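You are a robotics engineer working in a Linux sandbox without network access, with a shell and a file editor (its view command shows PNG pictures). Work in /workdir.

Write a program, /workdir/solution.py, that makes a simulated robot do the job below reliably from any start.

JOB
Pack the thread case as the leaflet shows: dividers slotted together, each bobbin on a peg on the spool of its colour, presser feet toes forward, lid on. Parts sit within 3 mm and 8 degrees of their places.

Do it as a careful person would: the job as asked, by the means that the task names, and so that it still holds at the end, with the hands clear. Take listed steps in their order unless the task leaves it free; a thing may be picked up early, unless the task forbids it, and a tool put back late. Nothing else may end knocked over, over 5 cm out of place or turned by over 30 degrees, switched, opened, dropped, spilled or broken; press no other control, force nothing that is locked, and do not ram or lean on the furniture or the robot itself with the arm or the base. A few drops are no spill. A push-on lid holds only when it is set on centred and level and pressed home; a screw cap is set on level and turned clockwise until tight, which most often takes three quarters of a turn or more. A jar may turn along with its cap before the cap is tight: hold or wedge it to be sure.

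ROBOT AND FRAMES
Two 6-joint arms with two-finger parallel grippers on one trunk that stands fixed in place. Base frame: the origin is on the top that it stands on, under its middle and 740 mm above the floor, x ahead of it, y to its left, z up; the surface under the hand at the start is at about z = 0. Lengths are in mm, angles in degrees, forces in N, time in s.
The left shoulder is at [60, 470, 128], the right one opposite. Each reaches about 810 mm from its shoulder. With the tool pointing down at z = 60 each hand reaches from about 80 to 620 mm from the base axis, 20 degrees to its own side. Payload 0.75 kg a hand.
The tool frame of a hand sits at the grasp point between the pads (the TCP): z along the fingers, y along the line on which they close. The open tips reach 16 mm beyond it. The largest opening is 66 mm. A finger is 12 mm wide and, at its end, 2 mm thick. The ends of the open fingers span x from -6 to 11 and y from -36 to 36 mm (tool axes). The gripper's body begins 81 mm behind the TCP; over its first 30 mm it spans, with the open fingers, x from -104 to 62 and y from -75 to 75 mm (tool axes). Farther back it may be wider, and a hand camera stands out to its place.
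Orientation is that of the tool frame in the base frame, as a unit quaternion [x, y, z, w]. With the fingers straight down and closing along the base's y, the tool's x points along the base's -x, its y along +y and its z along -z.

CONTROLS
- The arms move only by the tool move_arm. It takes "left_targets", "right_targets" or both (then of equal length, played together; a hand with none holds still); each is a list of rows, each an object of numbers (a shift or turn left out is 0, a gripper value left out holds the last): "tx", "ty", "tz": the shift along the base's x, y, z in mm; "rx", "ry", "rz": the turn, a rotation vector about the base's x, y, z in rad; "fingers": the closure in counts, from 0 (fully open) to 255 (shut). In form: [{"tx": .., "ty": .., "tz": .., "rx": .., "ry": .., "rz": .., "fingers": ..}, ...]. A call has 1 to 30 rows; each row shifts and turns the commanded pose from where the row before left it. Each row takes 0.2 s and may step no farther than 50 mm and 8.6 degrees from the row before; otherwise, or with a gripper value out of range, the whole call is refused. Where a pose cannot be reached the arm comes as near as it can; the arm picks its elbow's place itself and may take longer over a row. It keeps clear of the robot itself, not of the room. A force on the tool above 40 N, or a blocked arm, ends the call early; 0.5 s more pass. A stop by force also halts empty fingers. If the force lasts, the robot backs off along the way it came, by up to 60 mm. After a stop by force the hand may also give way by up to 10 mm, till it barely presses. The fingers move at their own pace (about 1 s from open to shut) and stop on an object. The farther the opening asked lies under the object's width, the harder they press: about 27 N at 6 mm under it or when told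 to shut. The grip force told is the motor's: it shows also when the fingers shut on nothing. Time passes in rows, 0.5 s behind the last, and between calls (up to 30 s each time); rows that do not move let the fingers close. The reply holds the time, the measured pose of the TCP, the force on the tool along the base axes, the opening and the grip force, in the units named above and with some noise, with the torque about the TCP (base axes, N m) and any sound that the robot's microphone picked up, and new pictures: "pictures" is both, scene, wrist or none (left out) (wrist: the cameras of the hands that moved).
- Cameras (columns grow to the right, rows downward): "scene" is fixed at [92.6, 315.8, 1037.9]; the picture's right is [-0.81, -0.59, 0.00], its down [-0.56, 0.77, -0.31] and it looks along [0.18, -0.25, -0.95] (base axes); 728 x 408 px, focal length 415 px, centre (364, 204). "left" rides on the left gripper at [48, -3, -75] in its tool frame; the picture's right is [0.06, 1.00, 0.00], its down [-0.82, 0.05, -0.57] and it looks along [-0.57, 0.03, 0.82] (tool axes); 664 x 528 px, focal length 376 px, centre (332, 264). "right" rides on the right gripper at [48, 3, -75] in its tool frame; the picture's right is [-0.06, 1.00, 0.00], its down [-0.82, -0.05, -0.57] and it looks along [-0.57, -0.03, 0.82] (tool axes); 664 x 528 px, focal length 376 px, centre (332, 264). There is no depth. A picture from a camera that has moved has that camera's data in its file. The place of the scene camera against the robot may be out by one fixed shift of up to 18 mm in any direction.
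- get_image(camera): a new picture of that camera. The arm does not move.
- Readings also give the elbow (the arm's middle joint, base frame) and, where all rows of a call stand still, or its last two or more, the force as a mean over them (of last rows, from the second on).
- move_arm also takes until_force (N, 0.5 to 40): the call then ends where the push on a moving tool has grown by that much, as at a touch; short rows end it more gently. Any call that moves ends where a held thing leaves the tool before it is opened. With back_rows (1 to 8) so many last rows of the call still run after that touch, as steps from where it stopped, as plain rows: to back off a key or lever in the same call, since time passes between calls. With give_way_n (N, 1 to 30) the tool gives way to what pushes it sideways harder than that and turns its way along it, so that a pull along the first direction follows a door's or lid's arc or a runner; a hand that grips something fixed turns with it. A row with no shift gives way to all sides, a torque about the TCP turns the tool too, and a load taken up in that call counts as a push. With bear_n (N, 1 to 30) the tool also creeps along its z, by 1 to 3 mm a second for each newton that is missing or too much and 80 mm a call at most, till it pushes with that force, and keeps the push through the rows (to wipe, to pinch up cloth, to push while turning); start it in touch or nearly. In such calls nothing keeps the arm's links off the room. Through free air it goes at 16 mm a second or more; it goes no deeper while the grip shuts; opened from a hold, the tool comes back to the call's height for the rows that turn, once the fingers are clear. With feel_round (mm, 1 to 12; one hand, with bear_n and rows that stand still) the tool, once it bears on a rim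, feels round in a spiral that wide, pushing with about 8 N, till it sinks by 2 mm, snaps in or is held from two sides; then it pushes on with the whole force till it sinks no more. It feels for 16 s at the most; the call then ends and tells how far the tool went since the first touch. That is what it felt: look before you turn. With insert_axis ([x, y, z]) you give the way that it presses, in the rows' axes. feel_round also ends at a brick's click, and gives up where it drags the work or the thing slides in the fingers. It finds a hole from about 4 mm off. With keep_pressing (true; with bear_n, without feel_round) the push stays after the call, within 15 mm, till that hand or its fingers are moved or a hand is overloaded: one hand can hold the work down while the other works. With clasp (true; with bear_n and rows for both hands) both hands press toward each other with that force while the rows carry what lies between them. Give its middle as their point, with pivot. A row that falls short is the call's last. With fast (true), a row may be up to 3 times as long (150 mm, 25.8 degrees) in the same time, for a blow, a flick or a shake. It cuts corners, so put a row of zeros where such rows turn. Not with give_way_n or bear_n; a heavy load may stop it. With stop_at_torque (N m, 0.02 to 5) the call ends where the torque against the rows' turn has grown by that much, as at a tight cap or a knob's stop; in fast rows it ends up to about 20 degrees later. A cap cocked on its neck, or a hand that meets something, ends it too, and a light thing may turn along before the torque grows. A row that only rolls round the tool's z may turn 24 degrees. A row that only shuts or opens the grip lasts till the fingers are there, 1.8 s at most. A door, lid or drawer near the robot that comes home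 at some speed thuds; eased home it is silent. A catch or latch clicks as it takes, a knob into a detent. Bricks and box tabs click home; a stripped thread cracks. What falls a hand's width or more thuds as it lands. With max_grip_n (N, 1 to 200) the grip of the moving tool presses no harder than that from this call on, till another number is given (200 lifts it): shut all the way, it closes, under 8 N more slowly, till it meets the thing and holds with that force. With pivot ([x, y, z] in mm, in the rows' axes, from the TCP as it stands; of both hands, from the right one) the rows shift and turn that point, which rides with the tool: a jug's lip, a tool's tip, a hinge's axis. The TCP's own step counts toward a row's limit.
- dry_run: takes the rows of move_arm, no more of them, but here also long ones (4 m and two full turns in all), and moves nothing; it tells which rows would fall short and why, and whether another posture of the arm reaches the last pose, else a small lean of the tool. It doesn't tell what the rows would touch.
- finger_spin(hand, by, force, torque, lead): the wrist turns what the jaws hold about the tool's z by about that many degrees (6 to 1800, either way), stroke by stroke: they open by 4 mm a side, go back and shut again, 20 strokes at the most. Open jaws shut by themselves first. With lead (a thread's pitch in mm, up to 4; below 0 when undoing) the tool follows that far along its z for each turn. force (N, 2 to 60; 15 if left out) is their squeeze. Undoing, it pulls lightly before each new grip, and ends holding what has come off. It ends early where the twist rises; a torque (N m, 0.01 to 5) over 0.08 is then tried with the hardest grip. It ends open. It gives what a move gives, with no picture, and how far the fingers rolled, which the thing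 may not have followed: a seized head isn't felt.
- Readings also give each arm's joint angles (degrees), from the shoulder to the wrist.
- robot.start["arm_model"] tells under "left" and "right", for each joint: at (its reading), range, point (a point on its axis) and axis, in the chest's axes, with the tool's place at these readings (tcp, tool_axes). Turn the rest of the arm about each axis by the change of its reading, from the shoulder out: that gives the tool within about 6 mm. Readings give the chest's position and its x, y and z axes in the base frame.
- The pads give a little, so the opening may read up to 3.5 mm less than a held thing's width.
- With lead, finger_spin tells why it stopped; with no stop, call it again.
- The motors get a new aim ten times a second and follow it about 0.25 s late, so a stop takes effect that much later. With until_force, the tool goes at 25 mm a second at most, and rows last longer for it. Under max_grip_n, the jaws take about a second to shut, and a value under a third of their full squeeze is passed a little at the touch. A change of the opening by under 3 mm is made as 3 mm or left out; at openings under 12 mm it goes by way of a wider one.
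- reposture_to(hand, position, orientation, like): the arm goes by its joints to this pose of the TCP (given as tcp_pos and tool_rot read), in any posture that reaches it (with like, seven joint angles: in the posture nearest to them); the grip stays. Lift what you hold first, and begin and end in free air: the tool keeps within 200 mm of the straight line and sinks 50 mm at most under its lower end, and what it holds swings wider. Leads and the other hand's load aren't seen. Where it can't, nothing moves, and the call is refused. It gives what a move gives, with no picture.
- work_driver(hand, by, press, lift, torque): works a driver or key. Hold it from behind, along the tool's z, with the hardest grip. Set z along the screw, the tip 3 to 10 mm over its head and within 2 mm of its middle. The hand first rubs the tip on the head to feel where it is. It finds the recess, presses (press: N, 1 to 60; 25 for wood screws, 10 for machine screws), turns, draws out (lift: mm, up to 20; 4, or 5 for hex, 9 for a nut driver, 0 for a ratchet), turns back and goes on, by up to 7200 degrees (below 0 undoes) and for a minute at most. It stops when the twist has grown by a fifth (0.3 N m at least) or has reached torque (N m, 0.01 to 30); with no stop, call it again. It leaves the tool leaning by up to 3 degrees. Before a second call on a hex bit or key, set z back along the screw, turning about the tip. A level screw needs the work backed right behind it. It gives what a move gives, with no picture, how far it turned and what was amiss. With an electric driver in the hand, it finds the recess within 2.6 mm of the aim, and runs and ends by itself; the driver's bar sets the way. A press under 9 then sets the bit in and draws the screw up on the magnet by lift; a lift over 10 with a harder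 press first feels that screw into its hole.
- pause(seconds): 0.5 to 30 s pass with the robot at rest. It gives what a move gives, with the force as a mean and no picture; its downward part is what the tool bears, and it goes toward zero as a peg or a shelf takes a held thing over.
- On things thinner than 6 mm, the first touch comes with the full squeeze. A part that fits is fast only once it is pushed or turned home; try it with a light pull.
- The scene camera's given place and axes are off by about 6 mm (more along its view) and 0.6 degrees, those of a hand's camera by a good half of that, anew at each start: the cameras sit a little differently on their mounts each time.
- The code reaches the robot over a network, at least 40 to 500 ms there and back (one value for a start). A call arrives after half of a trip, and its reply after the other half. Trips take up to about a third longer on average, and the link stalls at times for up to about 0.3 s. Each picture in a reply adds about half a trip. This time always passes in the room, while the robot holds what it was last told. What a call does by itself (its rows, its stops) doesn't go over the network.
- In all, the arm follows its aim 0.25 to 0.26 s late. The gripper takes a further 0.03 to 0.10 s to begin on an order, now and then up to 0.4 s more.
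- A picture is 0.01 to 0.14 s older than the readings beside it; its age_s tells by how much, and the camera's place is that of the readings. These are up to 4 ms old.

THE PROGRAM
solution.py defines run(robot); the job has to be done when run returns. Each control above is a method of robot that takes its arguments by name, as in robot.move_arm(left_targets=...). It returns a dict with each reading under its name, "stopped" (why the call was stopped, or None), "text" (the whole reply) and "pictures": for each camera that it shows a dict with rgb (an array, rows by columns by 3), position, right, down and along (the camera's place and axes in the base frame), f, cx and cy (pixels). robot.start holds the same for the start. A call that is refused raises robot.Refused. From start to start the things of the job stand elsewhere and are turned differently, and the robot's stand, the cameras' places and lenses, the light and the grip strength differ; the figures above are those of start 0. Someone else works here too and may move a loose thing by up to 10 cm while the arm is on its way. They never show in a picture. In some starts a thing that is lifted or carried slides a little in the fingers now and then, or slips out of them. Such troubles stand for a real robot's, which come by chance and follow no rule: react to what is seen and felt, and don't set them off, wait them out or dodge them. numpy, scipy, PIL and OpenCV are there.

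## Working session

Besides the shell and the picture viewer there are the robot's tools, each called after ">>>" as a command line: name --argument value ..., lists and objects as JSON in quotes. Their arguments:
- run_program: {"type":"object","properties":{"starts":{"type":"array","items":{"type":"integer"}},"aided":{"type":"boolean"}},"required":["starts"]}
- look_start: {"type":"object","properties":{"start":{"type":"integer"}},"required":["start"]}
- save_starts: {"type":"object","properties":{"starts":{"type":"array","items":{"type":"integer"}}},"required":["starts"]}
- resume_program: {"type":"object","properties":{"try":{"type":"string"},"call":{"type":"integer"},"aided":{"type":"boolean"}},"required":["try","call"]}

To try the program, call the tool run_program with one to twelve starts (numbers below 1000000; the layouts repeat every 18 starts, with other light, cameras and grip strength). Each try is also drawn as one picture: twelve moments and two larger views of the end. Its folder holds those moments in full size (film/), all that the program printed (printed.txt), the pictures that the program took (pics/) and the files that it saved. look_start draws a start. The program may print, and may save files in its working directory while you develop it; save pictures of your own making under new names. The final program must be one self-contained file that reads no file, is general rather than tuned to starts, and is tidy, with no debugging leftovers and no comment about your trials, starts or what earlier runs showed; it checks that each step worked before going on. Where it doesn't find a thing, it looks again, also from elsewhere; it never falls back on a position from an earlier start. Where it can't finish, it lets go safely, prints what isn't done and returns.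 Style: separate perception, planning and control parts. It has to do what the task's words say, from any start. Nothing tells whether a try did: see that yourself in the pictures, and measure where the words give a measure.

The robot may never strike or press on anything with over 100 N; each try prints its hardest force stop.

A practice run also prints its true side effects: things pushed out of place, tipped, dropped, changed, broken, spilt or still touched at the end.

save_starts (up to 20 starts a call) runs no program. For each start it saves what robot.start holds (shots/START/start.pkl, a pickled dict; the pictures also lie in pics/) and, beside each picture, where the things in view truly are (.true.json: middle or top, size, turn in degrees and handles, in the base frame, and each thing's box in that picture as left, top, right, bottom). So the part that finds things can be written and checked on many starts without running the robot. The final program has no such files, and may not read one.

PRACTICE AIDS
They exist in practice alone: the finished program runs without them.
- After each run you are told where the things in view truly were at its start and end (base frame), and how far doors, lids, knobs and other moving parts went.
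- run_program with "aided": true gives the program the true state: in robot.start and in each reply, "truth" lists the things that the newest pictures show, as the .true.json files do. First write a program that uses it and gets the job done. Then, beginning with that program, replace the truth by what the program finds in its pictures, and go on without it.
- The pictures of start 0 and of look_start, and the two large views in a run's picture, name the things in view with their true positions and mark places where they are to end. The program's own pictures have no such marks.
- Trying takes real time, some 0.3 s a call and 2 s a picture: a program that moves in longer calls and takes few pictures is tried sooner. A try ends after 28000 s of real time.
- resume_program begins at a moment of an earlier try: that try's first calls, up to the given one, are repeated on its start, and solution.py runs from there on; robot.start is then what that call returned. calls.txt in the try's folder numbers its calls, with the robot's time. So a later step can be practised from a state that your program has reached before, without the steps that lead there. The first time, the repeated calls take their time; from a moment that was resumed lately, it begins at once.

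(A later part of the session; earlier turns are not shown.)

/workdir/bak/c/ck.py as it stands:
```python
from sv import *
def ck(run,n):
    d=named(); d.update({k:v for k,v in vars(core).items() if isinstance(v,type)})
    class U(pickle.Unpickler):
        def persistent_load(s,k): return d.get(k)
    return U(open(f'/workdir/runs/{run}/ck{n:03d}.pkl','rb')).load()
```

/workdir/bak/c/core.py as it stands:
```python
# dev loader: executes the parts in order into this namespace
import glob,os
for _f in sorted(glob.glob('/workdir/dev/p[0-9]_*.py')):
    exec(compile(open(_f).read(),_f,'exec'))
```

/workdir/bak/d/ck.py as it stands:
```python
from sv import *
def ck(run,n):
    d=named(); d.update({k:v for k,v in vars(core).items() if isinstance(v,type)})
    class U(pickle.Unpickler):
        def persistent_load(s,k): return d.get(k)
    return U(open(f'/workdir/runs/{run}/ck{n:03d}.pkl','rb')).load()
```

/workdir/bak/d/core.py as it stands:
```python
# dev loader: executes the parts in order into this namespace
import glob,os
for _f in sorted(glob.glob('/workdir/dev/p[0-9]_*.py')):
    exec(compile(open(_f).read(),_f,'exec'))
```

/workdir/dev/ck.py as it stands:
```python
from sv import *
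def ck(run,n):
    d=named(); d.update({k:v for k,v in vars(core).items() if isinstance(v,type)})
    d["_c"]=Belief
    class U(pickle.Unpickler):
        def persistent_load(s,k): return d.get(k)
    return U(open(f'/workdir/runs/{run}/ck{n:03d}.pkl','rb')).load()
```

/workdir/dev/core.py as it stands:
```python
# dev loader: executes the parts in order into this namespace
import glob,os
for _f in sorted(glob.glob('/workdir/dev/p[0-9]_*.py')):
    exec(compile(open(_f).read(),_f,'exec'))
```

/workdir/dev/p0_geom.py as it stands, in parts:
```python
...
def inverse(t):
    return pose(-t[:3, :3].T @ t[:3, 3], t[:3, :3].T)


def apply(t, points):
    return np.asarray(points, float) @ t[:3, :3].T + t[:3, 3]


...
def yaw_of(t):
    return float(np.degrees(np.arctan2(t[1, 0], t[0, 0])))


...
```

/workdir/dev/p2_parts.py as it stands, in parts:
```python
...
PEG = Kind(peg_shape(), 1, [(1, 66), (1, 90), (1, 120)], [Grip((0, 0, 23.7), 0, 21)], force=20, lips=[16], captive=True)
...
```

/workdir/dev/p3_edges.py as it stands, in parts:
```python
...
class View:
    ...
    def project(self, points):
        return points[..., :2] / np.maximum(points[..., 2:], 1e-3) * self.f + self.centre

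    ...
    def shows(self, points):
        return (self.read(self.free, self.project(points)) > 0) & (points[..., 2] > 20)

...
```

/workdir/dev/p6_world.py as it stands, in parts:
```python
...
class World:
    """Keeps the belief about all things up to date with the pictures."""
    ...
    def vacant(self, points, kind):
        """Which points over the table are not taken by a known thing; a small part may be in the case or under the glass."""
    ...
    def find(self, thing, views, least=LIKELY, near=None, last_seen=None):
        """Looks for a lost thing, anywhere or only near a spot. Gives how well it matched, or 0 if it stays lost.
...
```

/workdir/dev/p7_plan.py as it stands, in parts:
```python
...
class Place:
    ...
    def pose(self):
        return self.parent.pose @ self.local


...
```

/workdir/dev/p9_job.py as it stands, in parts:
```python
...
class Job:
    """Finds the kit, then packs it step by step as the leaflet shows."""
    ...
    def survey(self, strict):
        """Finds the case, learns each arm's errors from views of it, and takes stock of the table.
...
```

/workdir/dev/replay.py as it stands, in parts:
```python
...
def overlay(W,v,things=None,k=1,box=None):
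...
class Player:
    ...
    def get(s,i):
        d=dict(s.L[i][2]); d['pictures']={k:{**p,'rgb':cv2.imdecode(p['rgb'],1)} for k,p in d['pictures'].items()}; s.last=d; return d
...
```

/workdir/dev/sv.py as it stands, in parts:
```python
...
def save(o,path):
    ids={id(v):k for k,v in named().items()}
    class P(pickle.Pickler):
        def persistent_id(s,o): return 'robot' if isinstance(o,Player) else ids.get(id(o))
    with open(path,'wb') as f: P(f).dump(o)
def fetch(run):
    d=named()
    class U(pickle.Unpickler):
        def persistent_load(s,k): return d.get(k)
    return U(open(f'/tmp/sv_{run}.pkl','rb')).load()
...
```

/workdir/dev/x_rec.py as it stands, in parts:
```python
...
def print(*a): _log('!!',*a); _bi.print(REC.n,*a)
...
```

>>> run_program --starts '[75,80,84,86,88,83,73,74,76]' --aided true

```text
start 75: the program ran to its end; ended at 2497 s after 499 calls; force stops 0; side effects: none; picture: runs/022_start75/film.png
truly, at the start (base frame, mm): thread case middle [376.0, 26.0, 15.0], turned 89.0 degrees; long divider middle [518.0, 330.0, 22.0], turned -90.0 degrees; short divider middle [438.0, 330.0, 22.0], turned -90.0 degrees; short divider middle [478.0, 330.0, 22.0], turned -90.0 degrees; red spool middle [470.0, 450.0, 29.0], turned 65.0 degrees; bobbin peg middle [255.0, 165.0, 19.0], turned -120.0 degrees; red bobbin middle [174.0, 191.0, 30.0], turned -65.0 degrees; teal spool middle [329.0, 271.0, 29.0], turned -123.0 degrees; bobbin peg middle [496.0, 61.0, 29.0], turned -94.0 degrees; teal bobbin middle [125.0, 296.0, 30.0], turned -65.0 degrees; purple spool middle [369.0, 424.0, 29.0], turned 79.0 degrees; bobbin peg middle [506.0, 187.0, 19.0], turned -152.0 degrees; purple bobbin middle [149.0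, 243.0, 30.0], turned -65.0 degrees; foot block middle [44.0, -164.0, 19.0], turned -165.0 degrees; gold presser foot middle [253.0, -111.0, 19.0], turned 173.0 degrees; white presser foot middle [260.0, 63.0, 19.0], turned 148.0 degrees
truly, at the end (base frame, mm): thread case middle [376.0, 30.0, 15.0], turned 89.0 degrees; long divider middle [376.0, 30.0, 18.0], turned -91.0 degrees; short divider middle [375.0, -4.0, 18.0], turned 179.0 degrees; short divider middle [376.0, 64.0, 18.0], turned 179.0 degrees; red spool middle [343.0, -36.0, 35.0], turned -132.0 degrees; bobbin peg middle [344.0, 30.0, 67.0], turned -122.0 degrees; red bobbin middle [174.0, 191.0, 30.0], turned -65.0 degrees; teal spool middle [345.0, 30.0, 35.0], turned -165.0 degrees; bobbin peg middle [346.0, 98.0, 67.0], turned -94.0 degrees; teal bobbin middle [125.0, 296.0, 30.0], turned -65.0 degrees; purple spool middle [346.0, 98.0, 35.0], turned 33.0 degrees; bobbin peg middle [506.0, 187.0, 19.0], turned -152.0 degrees; purple bobbin middle [149.0, 243.0, 30.0], turned -65.0 degrees; foot block middle [44.0, -164.0, 19.0], turned -165.0 degrees; gold presser foot middle [253.0, -111.0, 19.0], turned 173.0 degrees; white presser foot middle [260.0, 63.0, 19.0], turned 148.0 degrees
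65 the long divider does not go home
80 the long divider does not go home
88 the long divider does not go home
263 the peg is not to be found
288 the peg is not to be found
312 the peg is not to be found
337 the peg is not to be found
360 the peg is not to be found
382 the peg is not to be found
406 the peg is not to be found
428 the peg is not to be found
450 the peg is not to be found
473 the peg is not to be found
498 the peg is not to be found
498 the peg could not be put in its place
499 Not in place: peg, red bobbin, teal bobbin, purple bobbin, foot block, oil bottle, pin tin, gold foot, white foot, black foot, lid
499 pics 302 cpu 1356 real 4240 MB 313

start 80: the program ran to its end; ended at 1535 s after 499 calls; force stops 0; side effects: none; picture: runs/022_start80/film.png
truly, at the start (base frame, mm): thread case middle [293.0, -7.0, 15.0], turned -93.0 degrees; long divider middle [463.0, 302.0, 22.0], turned -99.0 degrees; short divider middle [384.0, 314.0, 22.0], turned -99.0 degrees; short divider middle [423.0, 308.0, 22.0], turned -99.0 degrees; red spool middle [402.0, 166.0, 29.0], turned 99.0 degrees; bobbin peg middle [416.0, 73.0, 29.0], turned -85.0 degrees; red bobbin middle [230.0, 203.0, 30.0], turned -108.0 degrees; teal spool middle [150.0, -72.0, 29.0], turned -88.0 degrees; bobbin peg middle [398.0, -100.0, 19.0], turned 28.0 degrees; teal bobbin middle [266.0, 313.0, 30.0], turned -108.0 degrees; purple spool middle [271.0, 390.0, 29.0], turned 109.0 degrees; bobbin peg middle [132.0, 5.0, 19.0], turned -84.0 degrees; purple bobbin middle [248.0, 258.0, 30.0], turned -108.0 degrees; foot block middle [58.0, -313.0, 19.0], turned -101.0 degrees; gold presser foot middle [239.0, -172.0, 19.0], turned 122.0 degrees; white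 presser foot middle [207.0, -246.0, 19.0], turned -164.0 degrees
truly, at the end (base frame, mm): thread case middle [295.0, -8.0, 15.0], turned -94.0 degrees; long divider middle [295.0, -8.0, 18.0], turned -94.0 degrees; short divider middle [297.0, 26.0, 18.0], turned 176.0 degrees; short divider middle [292.0, -41.0, 18.0], turned 176.0 degrees; red spool middle [331.0, 57.0, 35.0], turned 81.0 degrees; red bobbin middle [331.0, 57.0, 79.0], turned -108.0 degrees; teal spool middle [326.0, -9.0, 35.0], turned -123.0 degrees; teal bobbin middle [326.0, -9.0, 79.0], turned -20.0 degrees; purple spool middle [322.0, -77.0, 35.0], turned 151.0 degrees; bobbin peg middle [330.0, 57.0, 67.0], turned -57.0 degrees; purple bobbin middle [323.0, -77.0, 79.0], turned -36.0 degrees; foot block middle [265.0, -6.0, 25.0], turned -94.0 degrees; gold presser foot middle [266.0, 13.0, 53.0], turned -94.0 degrees; white presser foot middle [266.0, -5.0, 53.0], turned -93.0 degrees; black presser foot middle [264.0, -25.0, 53.0], turned -94.0 degrees; oil bottle middle [269.0, 60.0, 45.0], turned 7.0 degrees
499 The thread case is packed.
499 pics 188 cpu 682 real 3321 MB 319

start 84: the program ran to its end; ended at 1190 s after 456 calls; force stops 0; side effects: none; picture: runs/022_start84/film.png
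truly, at the start (base frame, mm): thread case middle [357.0, -47.0, 15.0], turned -78.0 degrees; long divider middle [496.0, 272.0, 22.0], turned -102.0 degrees; short divider middle [418.0, 289.0, 22.0], turned -102.0 degrees; short divider middle [457.0, 280.0, 22.0], turned -102.0 degrees; red spool middle [239.0, 248.0, 29.0], turned -14.0 degrees; bobbin peg middle [477.0, -198.0, 19.0], turned -80.0 degrees; red bobbin middle [136.0, 124.0, 30.0], turned -93.0 degrees; teal spool middle [215.0, -68.0, 29.0], turned 21.0 degrees; bobbin peg middle [289.0, 107.0, 19.0], turned -169.0 degrees; teal bobbin middle [142.0, 240.0, 30.0], turned -93.0 degrees; purple spool middle [273.0, 328.0, 29.0], turned 80.0 degrees; purple bobbin middle [139.0, 182.0, 30.0], turned -93.0 degrees; foot block middle [184.0, -351.0, 19.0], turned -11.0 degrees; gold presser foot middle [267.0, -418.0, 19.0], turned -169.0 degrees; white presser foot middle [146.0, -28.0, 19.0], turned 5.0 degrees; black presser foot middle [298.0, -213.0, 19.0], turned 37.0 degrees
truly, at the end (base frame, mm): thread case middle [359.0, -47.0, 15.0], turned -78.0 degrees; long divider middle [359.0, -47.0, 18.0], turned 102.0 degrees; short divider middle [366.0, -80.0, 18.0], turned -168.0 degrees; short divider middle [353.0, -13.0, 18.0], turned -168.0 degrees; red spool middle [375.0, 24.0, 35.0], turned -89.0 degrees; red bobbin middle [375.0, 25.0, 79.0], turned -63.0 degrees; teal spool middle [390.0, -40.0, 35.0], turned 49.0 degrees; bobbin peg middle [375.0, 25.0, 67.0], turned 98.0 degrees; teal bobbin middle [390.0, -39.0, 79.0], turned 176.0 degrees; purple spool middle [404.0, -107.0, 35.0], turned -73.0 degrees; purple bobbin middle [404.0, -106.0, 79.0], turned -108.0 degrees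; foot block middle [331.0, -53.0, 25.0], turned 102.0 degrees; gold presser foot middle [328.0, -34.0, 53.0], turned -78.0 degrees; white presser foot middle [331.0, -53.0, 53.0], turned -78.0 degrees; black presser foot middle [335.0, -71.0, 53.0], turned -79.0 degrees; oil bottle middle [315.0, 12.0, 45.0], turned 15.0 degrees
94 the left arm stopped: stopped in row 5 (left hand): the held thing left the tool; the commanded pose is now the measured one
456 The thread case is packed.
456 pics 167 cpu 319 real 2543 MB 263

start 86: the program ran to its end; ended at 1049 s after 425 calls; force stops 0; side effects: none; picture: runs/022_start86/film.png
truly, at the start (base frame, mm): thread case middle [264.0, 16.0, 15.0], turned 2.0 degrees; long divider middle [517.0, 321.0, 22.0], turned -91.0 degrees; short divider middle [437.0, 322.0, 22.0], turned -91.0 degrees; short divider middle [477.0, 322.0, 22.0], turned -91.0 degrees; red spool middle [312.0, 505.0, 29.0], turned -23.0 degrees; bobbin peg middle [67.0, 131.0, 19.0], turned 69.0 degrees; red bobbin middle [346.0, 247.0, 30.0], turned -76.0 degrees; teal spool middle [460.0, 158.0, 29.0], turned -144.0 degrees; bobbin peg middle [413.0, 64.0, 10.0], turned 83.0 degrees; teal bobbin middle [318.0, 360.0, 30.0], turned -76.0 degrees; purple spool middle [402.0, 495.0, 29.0], turned 50.0 degrees; bobbin peg middle [195.0, 143.0, 19.0], turned 151.0 degrees; purple bobbin middle [332.0, 303.0, 30.0], turned -76.0 degrees; foot block middle [256.0, -338.0, 19.0], turned 110.0 degrees; gold presser foot middle [154.0, -378.0, 19.0], turned -91.0 degrees; white presser foot middle [167.0, -243.0, 19.0], turned -47.0 degrees
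truly, at the end (base frame, mm): thread case middle [263.0, 17.0, 15.0], turned 3.0 degrees; long divider middle [263.0, 18.0, 18.0], turned -177.0 degrees; short divider middle [297.0, 19.0, 18.0], turned 92.0 degrees; short divider middle [230.0, 17.0, 18.0], turned 93.0 degrees; red spool middle [196.0, 45.0, 35.0], turned -96.0 degrees; red bobbin middle [196.0, 46.0, 79.0], turned -102.0 degrees; teal spool middle [263.0, 49.0, 35.0], turned -172.0 degrees; teal bobbin middle [263.0, 50.0, 79.0], turned -117.0 degrees; purple spool middle [329.0, 52.0, 35.0], turned -8.0 degrees; purple bobbin middle [330.0, 52.0, 79.0], turned -102.0 degrees; foot block middle [265.0, -11.0, 25.0], turned -177.0 degrees; gold presser foot middle [245.0, -13.0, 53.0], turned 3.0 degrees; white presser foot middle [265.0, -11.0, 53.0], turned 3.0 degrees; black presser foot middle [284.0, -10.0, 53.0], turned 3.0 degrees; oil bottle middle [197.0, -17.0, 45.0], turned -74.0 degrees; pin tin middle [333.0, -11.0, 29.0], turned -1.0 degrees
97 the left arm stopped: stopped in row 5 (left hand): the held thing left the tool; the commanded pose is now the measured one
425 The thread case is packed.
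425 pics 158 cpu 284 real 2275 MB 281

start 88: the program ran to its end; ended at 1136 s after 494 calls; force stops 0; side effects: none; picture: runs/022_start88/film.png
truly, at the start (base frame, mm): thread case middle [308.0, 84.0, 15.0], turned -79.0 degrees; long divider middle [525.0, 344.0, 22.0], turned -93.0 degrees; short divider middle [445.0, 349.0, 22.0], turned -93.0 degrees; short divider middle [485.0, 346.0, 22.0], turned -93.0 degrees; red spool middle [262.0, 507.0, 29.0], turned 32.0 degrees; bobbin peg middle [151.0, 109.0, 19.0], turned -156.0 degrees; red bobbin middle [220.0, 268.0, 30.0], turned -101.0 degrees; teal spool middle [380.0, 255.0, 29.0], turned -175.0 degrees; bobbin peg middle [274.0, -168.0, 19.0], turned -82.0 degrees; teal bobbin middle [241.0, 382.0, 30.0], turned -101.0 degrees; purple spool middle [64.0, 218.0, 29.0], turned -6.0 degrees; bobbin peg middle [221.0, -127.0, 19.0], turned 76.0 degrees; purple bobbin middle [231.0, 325.0, 30.0], turned -101.0 degrees; foot block middle [204.0, -224.0, 19.0], turned -92.0 degrees; black presser foot middle [168.0, -282.0, 19.0], turned -70.0 degrees; oil bottle middle [166.0, 9.0, 39.0], turned -61.0 degrees
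truly, at the end (base frame, mm): thread case middle [309.0, 86.0, 15.0], turned -79.0 degrees; long divider middle [309.0, 86.0, 18.0], turned -79.0 degrees; short divider middle [315.0, 53.0, 18.0], turned -169.0 degrees; short divider middle [303.0, 119.0, 18.0], turned -169.0 degrees; red spool middle [328.0, 158.0, 35.0], turned -30.0 degrees; bobbin peg middle [328.0, 158.0, 67.0], turned -116.0 degrees; red bobbin middle [328.0, 158.0, 79.0], turned -94.0 degrees; teal spool middle [340.0, 91.0, 35.0], turned 164.0 degrees; teal bobbin middle [340.0, 92.0, 79.0], turned -125.0 degrees; purple spool middle [351.0, 26.0, 35.0], turned 68.0 degrees; purple bobbin middle [352.0, 27.0, 79.0], turned -58.0 degrees; foot block middle [280.0, 80.0, 25.0], turned -80.0 degrees; gold presser foot middle [276.0, 99.0, 53.0], turned -80.0 degrees; white presser foot middle [280.0, 80.0, 53.0], turned -79.0 degrees; black presser foot middle [284.0, 62.0, 53.0], turned -79.0 degrees; oil bottle middle [266.0, 146.0, 45.0], turned -40.0 degrees
78 the left arm stopped: stopped in row 5 (left hand): the held thing left the tool; the commanded pose is now the measured one
225 the peg does not go home
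437 the right arm stopped: stopped in row 5 (right hand): the held thing left the tool; the commanded pose is now the measured one
449 the right arm does not reach
494 The thread case is packed.
494 pics 167 cpu 311 real 2389 MB 276

start 83: the program ran to its end; ended at 1070 s after 488 calls; force stops 0; side effects: none; picture: runs/022_start83/film.png
truly, at the start (base frame, mm): thread case middle [235.0, -126.0, 15.0], turned -7.0 degrees; long divider middle [436.0, 226.0, 22.0], turned -96.0 degrees; short divider middle [356.0, 234.0, 22.0], turned -96.0 degrees; short divider middle [396.0, 230.0, 22.0], turned -96.0 degrees; red spool middle [444.0, 379.0, 29.0], turned -137.0 degrees; bobbin peg middle [266.0, 249.0, 19.0], turned -168.0 degrees; red bobbin middle [203.0, 143.0, 30.0], turned -72.0 degrees; teal spool middle [211.0, 15.0, 29.0], turned -171.0 degrees; bobbin peg middle [297.0, 44.0, 19.0], turned 119.0 degrees; teal bobbin middle [168.0, 253.0, 30.0], turned -72.0 degrees; purple spool middle [362.0, 28.0, 29.0], turned -30.0 degrees; bobbin peg middle [427.0, 67.0, 19.0], turned 137.0 degrees; purple bobbin middle [185.0, 198.0, 30.0], turned -72.0 degrees; foot block middle [229.0, -343.0, 19.0], turned 98.0 degrees; gold presser foot middle [200.0, -443.0, 19.0], turned 113.0 degrees; white presser foot middle [127.0, -270.0, 19.0], turned 106.0 degrees
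truly, at the end (base frame, mm): thread case middle [236.0, -124.0, 15.0], turned -8.0 degrees; long divider middle [237.0, -124.0, 18.0], turned 172.0 degrees; short divider middle [203.0, -119.0, 18.0], turned -98.0 degrees; short divider middle [270.0, -128.0, 18.0], turned -98.0 degrees; red spool middle [174.0, -83.0, 35.0], turned -130.0 degrees; bobbin peg middle [241.0, -92.0, 67.0], turned -86.0 degrees; red bobbin middle [174.0, -83.0, 79.0], turned -8.0 degrees; teal spool middle [241.0, -91.0, 35.0], turned -180.0 degrees; bobbin peg middle [307.0, -102.0, 67.0], turned 109.0 degrees; teal bobbin middle [241.0, -92.0, 79.0], turned -158.0 degrees; purple spool middle [307.0, -103.0, 35.0], turned -23.0 degrees; bobbin peg middle [174.0, -83.0, 67.0], turned 91.0 degrees; purple bobbin middle [307.0, -102.0, 79.0], turned 34.0 degrees; foot block middle [232.0, -152.0, 25.0], turned 172.0 degrees; gold presser foot middle [214.0, -150.0, 53.0], turned -8.0 degrees; white presser foot middle [233.0, -152.0, 53.0], turned -8.0 degrees
59 the short divider does not go home
156 the peg is not where it was
307 the purple bobbin does not go home
488 The thread case is packed.
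488 pics 158 cpu 328 real 2521 MB 281

start 73: the program ran to its end; ended at 1016 s after 446 calls; force stops 0; side effects: none; picture: runs/022_start73/film.png
truly, at the start (base frame, mm): thread case middle [210.0, -29.0, 15.0], turned 2.0 degrees; long divider middle [518.0, 230.0, 22.0], turned -90.0 degrees; short divider middle [438.0, 230.0, 22.0], turned -90.0 degrees; short divider middle [478.0, 230.0, 22.0], turned -90.0 degrees; red spool middle [432.0, 358.0, 29.0], turned -46.0 degrees; bobbin peg middle [380.0, 136.0, 19.0], turned -13.0 degrees; red bobbin middle [150.0, 103.0, 30.0], turned -100.0 degrees; teal spool middle [419.0, 57.0, 29.0], turned 124.0 degrees; bobbin peg middle [275.0, -253.0, 19.0], turned 5.0 degrees; teal bobbin middle [170.0, 218.0, 30.0], turned -100.0 degrees; purple spool middle [325.0, 194.0, 29.0], turned 161.0 degrees; bobbin peg middle [498.0, 102.0, 19.0], turned -11.0 degrees; purple bobbin middle [160.0, 160.0, 30.0], turned -100.0 degrees; foot block middle [341.0, -227.0, 19.0], turned 176.0 degrees; gold presser foot middle [199.0, -253.0, 19.0], turned 107.0 degrees; white presser foot middle [299.0, -351.0, 19.0], turned 162.0 degrees
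truly, at the end (base frame, mm): thread case middle [212.0, -27.0, 15.0], turned 2.0 degrees; long divider middle [212.0, -27.0, 18.0], turned -178.0 degrees; short divider middle [178.0, -28.0, 18.0], turned 92.0 degrees; short divider middle [245.0, -25.0, 18.0], turned 92.0 degrees; red spool middle [144.0, 1.0, 35.0], turned -100.0 degrees; bobbin peg middle [278.0, 8.0, 67.0], turned 21.0 degrees; red bobbin middle [144.0, 1.0, 79.0], turned -103.0 degrees; teal spool middle [211.0, 4.0, 35.0], turned 95.0 degrees; bobbin peg middle [210.0, 4.0, 67.0], turned 36.0 degrees; teal bobbin middle [210.0, 4.0, 79.0], turned -103.0 degrees; purple spool middle [278.0, 7.0, 35.0], turned 147.0 degrees; bobbin peg middle [144.0, 2.0, 67.0], turned -53.0 degrees; purple bobbin middle [278.0, 8.0, 79.0], turned -87.0 degrees; foot block middle [213.0, -55.0, 25.0], turned 1.0 degrees; gold presser foot middle [195.0, -56.0, 53.0], turned 1.0 degrees; white presser foot middle [213.0, -56.0, 53.0], turned 1.0 degrees
102 the purple spool is not where it was
177 the peg does not go home
363 the white foot does not go home
446 The thread case is packed.
446 pics 146 cpu 294 real 2455 MB 264

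start 74: the program ran to its end; ended at 962 s after 417 calls; force stops 0; side effects: none; picture: runs/022_start74/film.png
truly, at the start (base frame, mm): thread case middle [290.0, -8.0, 15.0], turned -93.0 degrees; long divider middle [423.0, 295.0, 22.0], turned -105.0 degrees; short divider middle [346.0, 316.0, 22.0], turned -105.0 degrees; short divider middle [384.0, 306.0, 22.0], turned -105.0 degrees; red spool middle [359.0, 161.0, 29.0], turned -87.0 degrees; bobbin peg middle [434.0, -113.0, 19.0], turned -127.0 degrees; red bobbin middle [267.0, 207.0, 30.0], turned -84.0 degrees; teal spool middle [220.0, 409.0, 29.0], turned -134.0 degrees; bobbin peg middle [404.0, -26.0, 19.0], turned 154.0 degrees; teal bobbin middle [254.0, 322.0, 30.0], turned -84.0 degrees; purple spool middle [170.0, 101.0, 29.0], turned 105.0 degrees; bobbin peg middle [282.0, 143.0, 19.0], turned -136.0 degrees; purple bobbin middle [261.0, 264.0, 30.0], turned -84.0 degrees; foot block middle [260.0, -347.0, 19.0], turned 163.0 degrees; gold presser foot middle [141.0, -230.0, 19.0], turned 15.0 degrees; white presser foot middle [349.0, -407.0, 19.0], turned 180.0 degrees
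truly, at the end (base frame, mm): thread case middle [291.0, -9.0, 15.0], turned -93.0 degrees; long divider middle [291.0, -9.0, 18.0], turned -93.0 degrees; short divider middle [289.0, -43.0, 18.0], turned -3.0 degrees; short divider middle [294.0, 25.0, 18.0], turned 177.0 degrees; red spool middle [327.0, 56.0, 35.0], turned -105.0 degrees; red bobbin middle [327.0, 57.0, 79.0], turned -93.0 degrees; teal spool middle [322.0, -10.0, 35.0], turned -76.0 degrees; teal bobbin middle [323.0, -9.0, 79.0], turned -79.0 degrees; purple spool middle [318.0, -78.0, 35.0], turned 87.0 degrees; bobbin peg middle [327.0, 56.0, 67.0], turned -139.0 degrees; purple bobbin middle [318.0, -77.0, 79.0], turned -63.0 degrees; foot block middle [263.0, -7.0, 25.0], turned -94.0 degrees; gold presser foot middle [264.0, 12.0, 53.0], turned -94.0 degrees; white presser foot middle [263.0, -7.0, 53.0], turned -94.0 degrees; black presser foot middle [262.0, -25.0, 53.0], turned -95.0 degrees; oil bottle middle [264.0, 61.0, 45.0], turned 175.0 degrees
147 the peg does not go home
417 The thread case is packed.
417 pics 142 cpu 282 real 2168 MB 282

start 76: the program ran to its end; ended at 1028 s after 448 calls; force stops 0; side effects: none; picture: runs/022_start76/film.png
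truly, at the start (base frame, mm): thread case middle [240.0, -12.0, 15.0], turned -8.0 degrees; long divider middle [446.0, 199.0, 22.0], turned -97.0 degrees; short divider middle [366.0, 209.0, 22.0], turned -97.0 degrees; short divider middle [406.0, 204.0, 22.0], turned -97.0 degrees; red spool middle [191.0, 367.0, 29.0], turned 121.0 degrees; bobbin peg middle [344.0, -202.0, 19.0], turned -120.0 degrees; red bobbin middle [257.0, 161.0, 30.0], turned -101.0 degrees; teal spool middle [347.0, -141.0, 29.0], turned 11.0 degrees; bobbin peg middle [401.0, -4.0, 19.0], turned 40.0 degrees; teal bobbin middle [279.0, 274.0, 30.0], turned -101.0 degrees; purple spool middle [184.0, 164.0, 29.0], turned -175.0 degrees; bobbin peg middle [168.0, -144.0, 19.0], turned -151.0 degrees; purple bobbin middle [268.0, 218.0, 30.0], turned -101.0 degrees; foot block middle [257.0, -287.0, 19.0], turned -76.0 degrees; gold presser foot middle [393.0, -85.0, 19.0], turned -126.0 degrees; white presser foot middle [83.0, -169.0, 19.0], turned -147.0 degrees
truly, at the end (base frame, mm): thread case middle [241.0, -13.0, 15.0], turned -9.0 degrees; long divider middle [241.0, -13.0, 18.0], turned 171.0 degrees; short divider middle [208.0, -7.0, 18.0], turned 81.0 degrees; short divider middle [275.0, -18.0, 18.0], turned -99.0 degrees; red spool middle [180.0, 27.0, 35.0], turned 83.0 degrees; bobbin peg middle [247.0, 18.0, 67.0], turned -101.0 degrees; red bobbin middle [180.0, 28.0, 79.0], turned -114.0 degrees; teal spool middle [247.0, 18.0, 35.0], turned 32.0 degrees; bobbin peg middle [180.0, 28.0, 67.0], turned 58.0 degrees; teal bobbin middle [247.0, 18.0, 79.0], turned -128.0 degrees; purple spool middle [313.0, 7.0, 35.0], turned -170.0 degrees; bobbin peg middle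 [313.0, 8.0, 67.0], turned -159.0 degrees; purple bobbin middle [314.0, 8.0, 79.0], turned -114.0 degrees; foot block middle [236.0, -41.0, 25.0], turned -8.0 degrees; gold presser foot middle [218.0, -39.0, 53.0], turned -8.0 degrees; white presser foot middle [236.0, -41.0, 53.0], turned -8.0 degrees
102 the teal spool is not where it was
448 The thread case is packed.
448 pics 152 cpu 299 real 2328 MB 268
```

```bash
cd /workdir/dev; for s in 80 84 86 88 83 73 74 76; do grep -h "TRUTH" ../runs/022_start$s/log.txt | sed "s/'//g; s/\.0//g; s/centre: //g; s/size: \[[^]]*\], //g" | cut -c1-330; done; ./lg 022_start84 86 104 'true-est'; echo; ./lg 022_start86 92 104 'true-est'; echo;  ./lg 022_start88 74 84 'true-est'
```

```text
498 TRUTH {thread case: {[295, -8, 15], yaw: -94, tilt: 0, foot_top_z: [0, 30]}}
455 TRUTH {thread case: {[359, -47, 15], yaw: -78, tilt: 0, foot_top_z: [0, 30]}}
424 TRUTH {thread case: {[263, 17, 15], yaw: 3, tilt: 0, foot_top_z: [0, 30]}}
493 TRUTH {thread case: {[309, 86, 15], yaw: -79, tilt: 0, foot_top_z: [0, 30]}}
487 TRUTH {thread case: {[236, -124, 15], yaw: -8, tilt: 0, foot_top_z: [0, 30]}}
445 TRUTH {thread case: {[212, -27, 15], yaw: 2, tilt: 0, foot_top_z: [0, 30]}}
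416 TRUTH {thread case: {[291, -9, 15], yaw: -93, tilt: 0, foot_top_z: [0, 30]}}
447 TRUTH {thread case: {[241, -13, 15], yaw: -9, tilt: 0, foot_top_z: [0, 30]}}
88 m case .51 .63 w4 [-.3 1.2 -.2 0 0 .3]
88 m short divider .34 .39 w10 [.1 0 -.1 .1 0 0]
88 put off [-.5 -.4 -.2 .1 -.2]
88 BRING red spool clock 279.4 cpu 115 real 750
88 PICK red spool left cost .1 [240.8 245.6 1.2] grip [0 0 38.0] 0 lean 7 to case
90 m red spool .50 .64 w40 [-1.8 .1 1.2 -.2 .2 -.1]
91 m red spool .42 .63 w40 [-.6 .4 .3 .1 .1 0]
92 settle 0 [0 .6 .4]
94 STOPPED stopped in row 5 (left hand): the held thing left the tool; the commanded pose is now the measured one
94 !! the left arm stopped: stopped in row 5 (left hand): the held thing left the tool; the commanded pose is now the measured one
97 g miss [.5 -.6 -1.0] F [.8 .6 -5.1]
98 find red spool 1 .97 [(.97, 240, 246, 0)]
99 find red spool 1 1.06 [(1.06, 239, 248, 0)]
99 PICK red spool left cost .1 [240.0 245.4 1.2] grip [0 0 38.0] 0 lean 7 to case
100 m red spool .47 .61 w40 [-.3 -.2 .7 -.1 .1 -.1]
101 m red spool .43 .63 w40 [-.1 .3 .3 .1 .1 -.1]
102 settle 0 [0 -1.0 1.1]
104 g miss [.3 -.5 -1.1] F [.8 .2 -6.4]
104 picked gap 43.1 [.1 .5 .3 0 0 0]

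94 settle 3 [-.2 -1.3 1.3]
96 g miss [-.5 .7 -1.6] F [-.1 .2 -5.4]
96 picked gap 41.3 [-.6 0 -1.1 0 .1 0]
97 STOPPED stopped in row 5 (left hand): the held thing left the tool; the commanded pose is now the measured one
97 !! the left arm stopped: stopped in row 5 (left hand): the held thing left the tool; the commanded pose is now the measured one
100 find teal spool 1 1.08 [(1.08, 462, 171, 0)]
101 find teal spool 1 1.06 [(1.06, 461, 171, 0)]
101 PICK teal spool left cost 0 [462.6 170.3 -.9] grip [0 0 38.0] 0 lean 0 to case
102 m teal spool .45 .58 w40 [-.9 .9 .7 .2 -.2 -.1]
103 m teal spool .38 .46 w40 [-.2 .1 .2 .1 0 0]

74 m red spool .43 .57 w40 [1.5 -.8 3.3 0 -.5 -.1]
75 m red spool .38 .48 w40 [-.4 -.1 .4 0 0 0]
76 settle 0 [.1 -.4 .7]
78 STOPPED stopped in row 5 (left hand): the held thing left the tool; the commanded pose is now the measured one
78 !! the left arm stopped: stopped in row 5 (left hand): the held thing left the tool; the commanded pose is now the measured one
81 g miss [-1.2 .2 .9] F [.9 -1.3 -4.5]
82 find red spool 1 .97 [(.97, 268, 504, 0)]
83 find red spool 1 1.04 [(1.04, 267, 505, 0)]
83 PICK red spool left cost 0 [268.5 504.4 1.4] grip [0 0 38.0] 0 lean 0 to case
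84 m red spool .42 .57 w40 [-.2 -.2 .3 .1 0 .1]
```

```bash
cd /workdir/dev && ./lg 022_start88 428 470 'true-est|settle|g miss'; grep "find peg" ../runs/022_start75/log.txt | head -24 | cut -c1-130
```

```text
428 m case .44 .30 w2 [.2 -.1 1.1 .1 0 0]
428 m foot block .37 .33 w12 [-.3 0 0 .1 0 .1]
428 m black foot .39 .38 w40 [-.4 .4 .2 .1 .1 .3]
428 put off [-.8 .9 .1 .1 .3]
429 m case .37 .45 w5 [.2 .4 -.7 -.2 0 0]
429 m long divider .33 .36 w1 [-.1 -.1 -.3 0 0 .1]
429 m short divider .40 .59 w34 [-.1 .3 0 .1 0 0]
429 m short divider .43 .42 w5 [-.1 0 0 0 0 .1]
429 m red spool .29 .47 w22 [.1 .1 0 0 0 0]
429 m teal spool .25 .56 w19 [.1 0 .1 0 0 0]
429 m purple spool .26 .57 w14 [.2 -.1 .2 0 0 .2]
429 m peg .65 .50 w1 [.1 -.1 -.2 0 0 .1]
429 m peg .67 .50 w2 [0 0 .1 0 0 0]
429 m peg .47 .41 w3 [0 0 -.1 0 0 0]
429 m red bobbin .47 .66 w34 [-.3 0 0 0 0 0]
429 m teal bobbin .43 .51 w36 [-.2 .4 .5 -.1 0 -.1]
429 m purple bobbin .43 .56 w15 [0 .1 .1 0 0 0]
429 m foot block .35 .40 w15 [0 -.2 0 0 -.1 0]
429 m oil bottle .31 .29 w17 [-.3 0 .1 0 0 0]
429 m pin tin .58 .71 w39 [0 .2 -.4 .2 .3 .1]
429 m gold foot .26 .43 w31 [-.2 -.2 -.3 .1 -.1 .2]
429 m white foot .51 .51 w34 [-.4 -.1 -.3 .2 -.2 .5]
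429 m black foot .25 .26 w38 [.3 0 -.3 .1 -.1 0]
431 m case .35 .32 w2 [-.2 -.1 .2 0 0 0]
431 m long divider .30 .38 w22 [-.1 -.2 0 0 0 -.1]
431 m short divider .29 .27 w0 [0 0 .1 0 0 0]
431 m short divider .33 .43 w8 [-.1 .1 0 0 0 0]
431 m red spool .22 .50 w10 [.1 0 -.1 -.1 0 0]
431 m teal spool .22 .43 w24 [0 0 .1 0 0 0]
431 m purple spool .33 .46 w10 [0 .1 0 0 0 -.1]
431 m peg .65 .49 w3 [0 0 0 0 0 0]
431 m peg None 00 .14 w2 
431 m peg .57 03 w0 [0 0 0 0 0 0]
431 m red bobbin .30 .43 w37 [0 .1 .3 0 .1 0]
431 m teal bobbin .36 .22 w38 [0 0 .3 0 0 -.1]
431 m purple bobbin .30 .57 w34 [.1 -.1 .1 0 .1 0]
431 m foot block .30 .48 w11 [.1 0 0 0 -.1 0]
431 m oil bottle .49 .62 w40 [.4 -.4 -.5 -.1 -.1 0]
431 m pin tin .68 00 w22 [.2 -.2 -.2 .1 0 0]
431 m gold foot .30 .33 w22 [0 0 -.2 -.1 -.1 0]
431 m white foot .48 .16 w13 [0 -.1 -.1 -.1 -.1 0]
431 m black foot .39 .29 w11 [0 -.1 -.1 0 0 0]
431 INSPECT ldi[-.2 .2] sdi[-.6 -.1] sdi[-.1 .2] rsp[.9 .2] tsp[.6 -.4] psp[-.8 1.2] ppe[-.6 1.5] ppe[.5 -.1] ppe[.7 .4] rbo[.9 .1] tbo[.7 .
431 BRING lid clock 975.7 cpu 297 real 2139
431 PICK lid right cost 2.0 [393.4 -179.8 1.2] grip [0 0 83.0] 0 lean 30 to case
433 m lid .68 .79 w22 [.2 -.6 -1.2 -.3 -.1 .2]
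434 m lid .70 .94 w12 [-.1 .1 0 -.2 0 .1]
437 STOPPED stopped in row 5 (right hand): the held thing left the tool; the commanded pose is now the measured one
437 !! the right arm stopped: stopped in row 5 (right hand): the held thing left the tool; the commanded pose is now the measured one
441 find lid 1 1.19 [(1.19, 392, -176, 0)]
442 find lid 1 .92 [(.92, 393, -188, 0)]
442 PICK lid right cost 2.0 [392.9 -177.4 1.4] grip [0 0 83.0] 0 lean 30 to case
443 m lid .70 .65 w23 [-1.4 .8 -.2 .1 .2 0]
444 m lid .74 .76 w11 [-.6 .1 .3 0 .1 0]
449 picked gap 15.7 [.7 0 -.2 0 0 0]
449 !! the right arm does not reach
452 m lid .79 .69 w6 [0 -.3 -3.4 -.2 -.1 .1]
453 m lid .79 .70 w7 [-.2 0 -.4 0 .1 0]
455 opening +14
459 m lid .82 .78 w24 [.3 .1 -.2 0 0 0]
459 put off [.4 0 0 0 -.1]
459 PICK lid right cost 2.0 [129.7 -199.8 .4] grip [0 0 83.0] 0 lean 30 to case
460 m lid .83 .92 w24 [-1.4 0 .5 0 .1 0]
461 m lid .84 .79 w11 [-.6 0 .2 0 .1 0]
465 picked gap 15.7 [.2 0 0 0 -.4 0]
466 m lid .71 .36 w6 [.2 .3 .4 .2 -.2 0]
466 m case .46 .40 w1 [.6 -.4 1.1 -.1 0 0]
467 m lid .68 .28 w6 [0 0 0 0 0 0]
467 m case .36 01 w1 [0 -.1 .2 0 0 .1]
21 find peg strip 15 0.92 [(0.92, 501, 58, 0)]
21 find peg 15 1.10 [(1.1, 256, 164, 0)]
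21 find peg 15 0.93 [(0.93, 497, 62, 0)]
21 find peg 15 0.41 [(0.41, 484, -567, 0), (0.4, 488, -591, 120), (0.33, 493, -555, 66)]
25 find peg 1 0.00 [(0.28, 505, -528, 120), (0.14, 485, -538, 90), (0.1, 476, -545, 66)]
25 find peg 15 0.41 [(0.41, 487, -590, 120), (0.36, 485, -566, 90), (0.32, 507, -595, 66)]
26 find peg 1 0.00 [(0.22, 492, -550, 120), (0.21, 498, -541, 0), (0.17, 520, -528, 66)]
26 find peg 15 0.00 [(0.28, 583, -622, 90), (0.28, 377, -543, 0), (0.26, 587, -624, 66)]
28 find peg 16 0.31 [(0.31, 586, -626, 66), (0.31, 377, -543, 0), (0.28, 582, -619, 90)]
29 find peg 1 0.00 []
29 find peg 16 0.34 [(0.34, 458, -622, 120), (0.31, 377, -543, 0), (0.25, 487, -538, 66)]
30 find peg 1 0.00 [(0.21, 516, -624, 120), (0.13, 488, -617, 120), (0.11, 516, -618, 66)]
30 find peg 16 0.31 [(0.31, 377, -543, 0), (0.25, 487, -538, 66), (0.21, 370, -556, 120)]
31 find peg 1 0.00 [(0.26, 381, -513, 0), (0.25, 373, -521, 120), (0.19, 369, -512, 90)]
36 find peg 20 0.00 [(0.25, 487, -538, 66), (0.25, 583, -618, 90), (0.21, 453, -538, 120)]
41 find peg 24 0.00 [(0.24, 370, -530, 0), (0.24, 271, -622, 90), (0.2, -66, -237, 90)]
45 find peg 27 0.00 [(0.25, 370, -530, 0), (0.24, 271, -622, 90), (0.2, -66, -237, 90)]
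49 find peg 30 0.00 [(0.24, 370, -530, 0), (0.24, 271, -622, 90), (0.2, -66, -237, 90)]
242 find peg 1 0.40 [(0.4, 510, -546, 120), (0.36, 507, -561, 120), (0.32, 522, -551, 66)]
243 find peg 1 0.00 [(0.34, 494, -572, 120), (0.25, 488, -540, 90), (0.24, 513, -573, 66)]
243 find peg 1 0.34 [(0.34, 381, -509, 120), (0.31, 344, -512, 66), (0.29, 358, -509, 0)]
244 find peg 1 0.00 [(0.21, 375, -527, 66), (0.2, 381, -546, 120), (0.2, 370, -514, 66)]
244 find peg 1 0.00 [(0.29, 489, -533, 66), (0.28, 455, -538, 120), (0.26, 362, -537, 66)]
246 find peg 2 0.00 [(0.28, 489, -533, 66), (0.28, 356, -523, 120), (0.27, 227, -620, 90)]
```

```bash
cd /workdir/dev && cat sv.py replay.py | cut -c1-200; grep "find peg" ../runs/020_start57/log.txt | head -8 | cut -c1-130; cat > t.py <<'EOF'
from sh import *
p=Player('022_start74')
for n in range(404,417):
    tr=p.L[n][2].get('truth')
    if tr and p.L[n][2].get('pictures'): print(n,len(tr),[t['name'] for t in tr][-4:])
EOF
python t.py
```

```text
# sv.py RUN,RUN : replays the survey's views with the present code, finds all but pale things, pickles to /tmp/sv_RUN.pkl
from replay import *
import core
def named():
    d={k:v for k,v in vars(core).items() if isinstance(v,Kind)}
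    for n in ('SPOOLS','BOBBINS','FEET'): d.update({n+c:k for c,k in vars(core)[n].items()})
    return d
def save(o,path):
    ids={id(v):k for k,v in named().items()}
    class P(pickle.Pickler):
        def persistent_id(s,o): return 'robot' if isinstance(o,Player) else ids.get(id(o))
    with open(path,'wb') as f: P(f).dump(o)
def fetch(run):
    d=named()
    class U(pickle.Unpickler):
        def persistent_load(s,k): return d.get(k)
    return U(open(f'/tmp/sv_{run}.pkl','rb')).load()
class Done(Exception): pass
ALL=SURVEYS+['015_start37','015_start38','015_start40','015_start42','016_start43','016_start45','016_start47','016_start51']
if __name__=='__main__':
    find=World.find
    def upto(S,cam):
        p=S.robot
        while 1:
            p.n+=1
            if p.n>=len(p.L): raise EOFError('ran out')
            d=p.get(p.n)
            for h in S.world.hands:
                if h.side+'_tcp_pos' in d: h.read(d)
            if cam in d['pictures']: return d
    def look(S,hand,goal): upto(S,hand.side); return S.world.hand_view(hand)
    Scout.look=look; Scout.overhead=lambda S:S.world.overhead_view(upto(S,'scene')['pictures']['scene'])
    for run in (ALL[int(sys.argv[1])::2] if len(sys.argv[1])==1 else sys.argv[1].split(',')):
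        p=Player(run); J=Job(p); sc=[]
        def f(W,th,views,*a,**k):
            if th.kind is PEG: save((J,views,p.n),f'/tmp/sv_{run}.pkl'); raise Done
            r=find(W,th,views,*a,**k)
            if r<.72: sc.append('%s %.2f'%(th.name,r))
            return r
        World.find=f
        try: J.survey()
        except Done: print(run,p.n,*sc,flush=True)
        except EOFError as e: print(run,e)
from core import *
import pickle,time,sys
from mont import *
np.set_printoptions(suppress=True,linewidth=200,precision=2)
RUNS=('007_start0','008_start1','008_start3','008_start6','008_start10','008_start11','008_start13')
class Fake: pass
def setup(run):
    st,LOG,MV=load(run); r=Fake(); r.start=st; B=Belief(); H={s:Hand(r,s,B) for s in ('left','right')}; W=World(B,list(H.values()))
    for h in H.values(): B.moved(h.tool,h.tool.angles(pose((250,h.sign*560,280),spin(2,h.sign*25)@spin(1,180))))
    return W,H,LOG
def hview(W,H,e):
    h=H[e['side']]; W.belief.moved(h.tool,e['q']); h.gap=e['gap']; h.picture=e['picture']
    return W.kept(W.hand_view(h))
def overlay(W,v,things=None,k=1,box=None):
    im=(255*(np.clip(v.rgb,0,255)/255)**.8).astype(np.uint8); pts=[]
    for th in things or W.known():
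        t=inverse(v.camera.pose)@th.pose
        if v.shows(apply(t,th.kind.shape.hull)).any():
            P,*_=visible_edges(v,th.kind.shape,t,W.bodies(v.camera,th),W.table_in(v)[:3,2],most=700); pts.append(v.project(apply(t,P)))
    if box=='auto':
        th=things[0]; m=apply(inverse(v.camera.pose)@th.pose,th.kind.shape.middle); c=v.project(m); h=th.kind.shape.radius/m[2]*v.f*1.2; k=k/(2*h); box=(c[0]-h,c[1]-h,c[0]+h,c[1]+h)
    if box is None: box=(0,0,im.shape[1],im.shape[0])
    M=np.array([[k,0,-box[0]*k],[0,k,-box[1]*k]],float)
    im=cv2.warpAffine(im,M,(int(round((box[2]-box[0])*k)),int(round((box[3]-box[1])*k))),flags=cv2.INTER_CUBIC)
    for p in (np.vstack(pts+[np.zeros((0,2))])-box[:2])*k: cv2.circle(im,(int(p[0]*16),int(p[1]*16)),8,(0,255,255),-1,cv2.LINE_AA,4)
    return im if v.camera is W.overhead else np.ascontiguousarray(im[::-1,::-1])
KINDS={'thread case':CASE,'long divider':LONG_DIVIDER,'short divider':SHORT_DIVIDER,'bobbin peg':PEG,'foot block':BLOCK,'oil bottle':OIL,'pin tin':TIN,
 **{c+' spool':k for c,k in SPOOLS.items()},**{c+' bobbin':k for c,k in BOBBINS.items()},**{c+' presser foot':k for c,k in FEET.items()}}
class Player:
    Refused=RuntimeError
    def __init__(s,run):
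        s.L=[]
        for name in sorted(glob.glob(f'/workdir/runs/{run}/rec*.pkl')):
            f=open(name,'rb')
            try:
                while 1: s.L.append(pickle.load(f))
            except EOFError: pass
        s.n=0; s.start=s.get(0)
    def get(s,i):
        d=dict(s.L[i][2]); d['pictures']={k:{**p,'rgb':cv2.imdecode(p['rgb'],1)} for k,p in d['pictures'].items()}; s.last=d; return d
    def __getattr__(s,name):
        if name.startswith('_'): raise AttributeError(name)
        def call(**kw):
            s.n+=1
            if s.n>=len(s.L) or s.L[s.n][0]!=name: raise EOFError(f'replay diverged at {s.n} {name}')
            return s.get(s.n)
        return call
SURVEYS=[f'011_start{n}' for n in (18,19,21,23,28,29,30,31)]
21 find peg strip 15 1.07 [(1.07, 501, 59, 0)]
21 find peg 15 1.04 [(1.04, 257, 164, 0)]
21 find peg 15 1.03 [(1.03, 508, 187, 0)]
21 find peg 15 0.91 [(0.91, 499, 62, 0)]
404 16 ['purple bobbin', 'foot block', 'gold presser foot', 'white presser foot']
406 16 ['purple bobbin', 'foot block', 'gold presser foot', 'white presser foot']
408 16 ['purple bobbin', 'foot block', 'gold presser foot', 'white presser foot']
410 16 ['purple bobbin', 'foot block', 'gold presser foot', 'white presser foot']
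412 16 ['purple bobbin', 'foot block', 'gold presser foot', 'white presser foot']
414 16 ['purple bobbin', 'foot block', 'gold presser foot', 'white presser foot']
416 16 ['purple bobbin', 'foot block', 'gold presser foot', 'white presser foot']
```

```bash
cd /workdir/dev && cat > rs.py <<'EOF'
# rs.py RUN : replays a run's survey with the present code (same calls) up to the pegs -> /tmp/sv_RUN.pkl
from sv import *
for run in sys.argv[1].split(','):
    p=Player(run); J=Job(p); find=World.find
    def f(W,th,views,*a,**k):
        if th.kind is PEG: save((J,views,p.n),f'/tmp/sv_{run}.pkl'); raise Done
        return find(W,th,views,*a,**k)
    World.find=f
    try: J.survey(True)
    except Done: print(run,p.n)
    World.find=find
EOF
python rs.py 022_start75; cat > t.py <<'EOF'
from sv import *
J,views,n=fetch('022_start75'); W=J.world
P=np.array([507,187,19.]); ims=[]
print(J.leaflet.pose[:3,3],yaw_of(J.leaflet.pose),W.vacant(P[None],PEG),[ (t.name,t.pose[:3,3].round(),round(yaw_of(t.pose))) for t in J.holders])
for v in views:
    s=apply(inverse(v.camera.pose),P)
    if v.shows(s[None])[0]:
        c=v.project(s); h=70/s[2]*v.f
        ims.append(overlay(W,v,k=200/(2*h),box=(c[0]-h,c[1]-h,c[0]+h,c[1]+h)))
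ims+=[ims[0]*0]*(-len(ims)%5)
cv2.imwrite('../v/a.png',np.vstack([np.hstack(ims[i:i+5]) for i in range(0,len(ims),5)])[...,::-1])
EOF
python t.py; ls /tmp/sv_*
```

```text
022_start75 21
[517.2   42.37   2.07] -85.45007221048462 [False] [('rack', array([479., 329.,   2.]), -90), ('bobbin strip', array([150., 242.,   1.]), -65), ('peg strip', array([495.,  61.,   2.]), 86)]
/tmp/sv_011_start18.pkl
/tmp/sv_011_start19.pkl
/tmp/sv_011_start21.pkl
/tmp/sv_011_start23.pkl
/tmp/sv_011_start28.pkl
/tmp/sv_011_start29.pkl
/tmp/sv_011_start30.pkl
/tmp/sv_011_start31.pkl
/tmp/sv_015_start37.pkl
/tmp/sv_015_start38.pkl
/tmp/sv_015_start40.pkl
/tmp/sv_015_start42.pkl
/tmp/sv_016_start43.pkl
/tmp/sv_016_start45.pkl
/tmp/sv_016_start47.pkl
/tmp/sv_016_start51.pkl
/tmp/sv_022_start75.pkl
```

View /workdir/v/a.png

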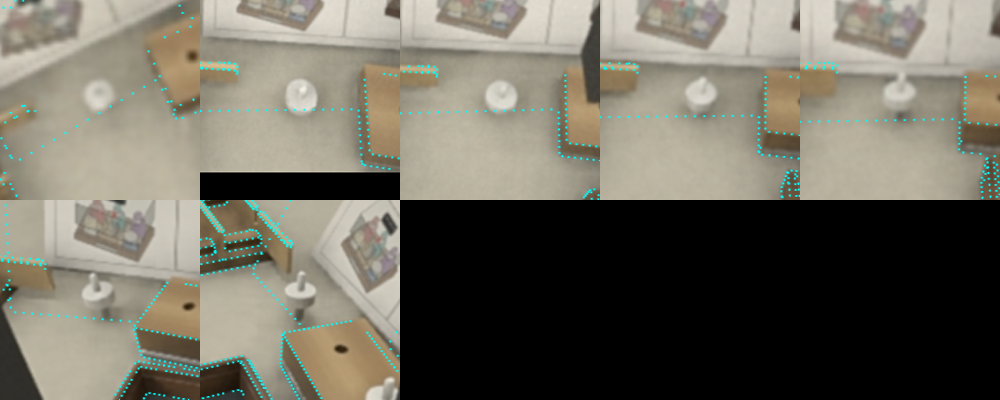

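```bash
cd /workdir/dev && cat > t.py <<'EOF'
from ck import *
R={}
for d in sorted(glob.glob('/workdir/runs/02[02]*')+glob.glob('/workdir/runs/01[789]*')):
    c=sorted(glob.glob(d+'/ck*.pkl')); n=int(d.split('start')[1].split('_')[0])
    if c and int(c[0][-7:-4])>0:
        try: J=ck(d.split('/')[-1],int(c[0][-7:-4]))
        except Exception as e: continue
        L=J.leaflet.pose; S=J.holders[2].pose
        R.setdefault(n%18,[]).append('%d:(%d %d %.1f | %d %d)'%(n,*L[:2,3],yaw_of(L),*(L-S)[:2,3]))
for k in sorted(R): print(k,*R[k])
J,views,n=fetch('022_start75'); W=J.world
ims=[overlay(W,v,[J.leaflet],k=.5) for v in views]
ims=[cv2.resize(i,(332,264)) for i in ims]
cv2.imwrite('../v/a.png',np.vstack([np.hstack([ims[j] for j in r]) for r in ((0,1,2),(4,9,11))])[...,::-1])
EOF
python t.py
```

```text
0 54:(566 46 -88.2 | 68 -4)
1 73:(566 -42 -90.0 | 64 4)
2 74:(495 3 -92.3 | 57 1)
3 57:(554 48 -96.4 | 54 -12) 75:(517 42 -85.5 | 22 -18)
4 76:(546 -55 -88.1 | 63 -4)
5 41:(564 118 -90.9 | 64 18) 41:(564 118 -90.6 | 61 18)
7 43:(547 15 -88.3 | 56 -35) 43:(546 26 -90.0 | 55 -23) 43:(545 24 -89.0 | 55 -26)
8 62:(506 -2 -91.8 | 87 -21) 80:(504 8 -90.0 | 87 -10)
9 45:(550 47 -89.5 | 55 -4) 45:(550 45 -88.3 | 55 -6) 45:(551 52 -91.8 | 56 1)
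10 64:(558 -55 -90.0 | 63 -6)
11 47:(505 -64 -91.8 | 59 -13) 47:(496 -61 -92.8 | 51 -9) 47:(493 -66 -90.0 | 47 -14) 83:(507 -64 -94.5 | 59 -5)
12 66:(583 -57 -90.7 | 93 -1) 84:(582 -52 -93.1 | 93 1)
13 67:(556 56 -88.9 | 66 1)
14 68:(546 51 -92.2 | 65 60) 86:(544 50 -91.9 | 64 60)
15 51:(551 -52 -87.8 | 56 -4)
16 70:(541 1 -92.3 | 95 -42) 88:(487 9 -94.7 | 41 -36)
17 71:(512 12 -90.0 | 68 5)
```

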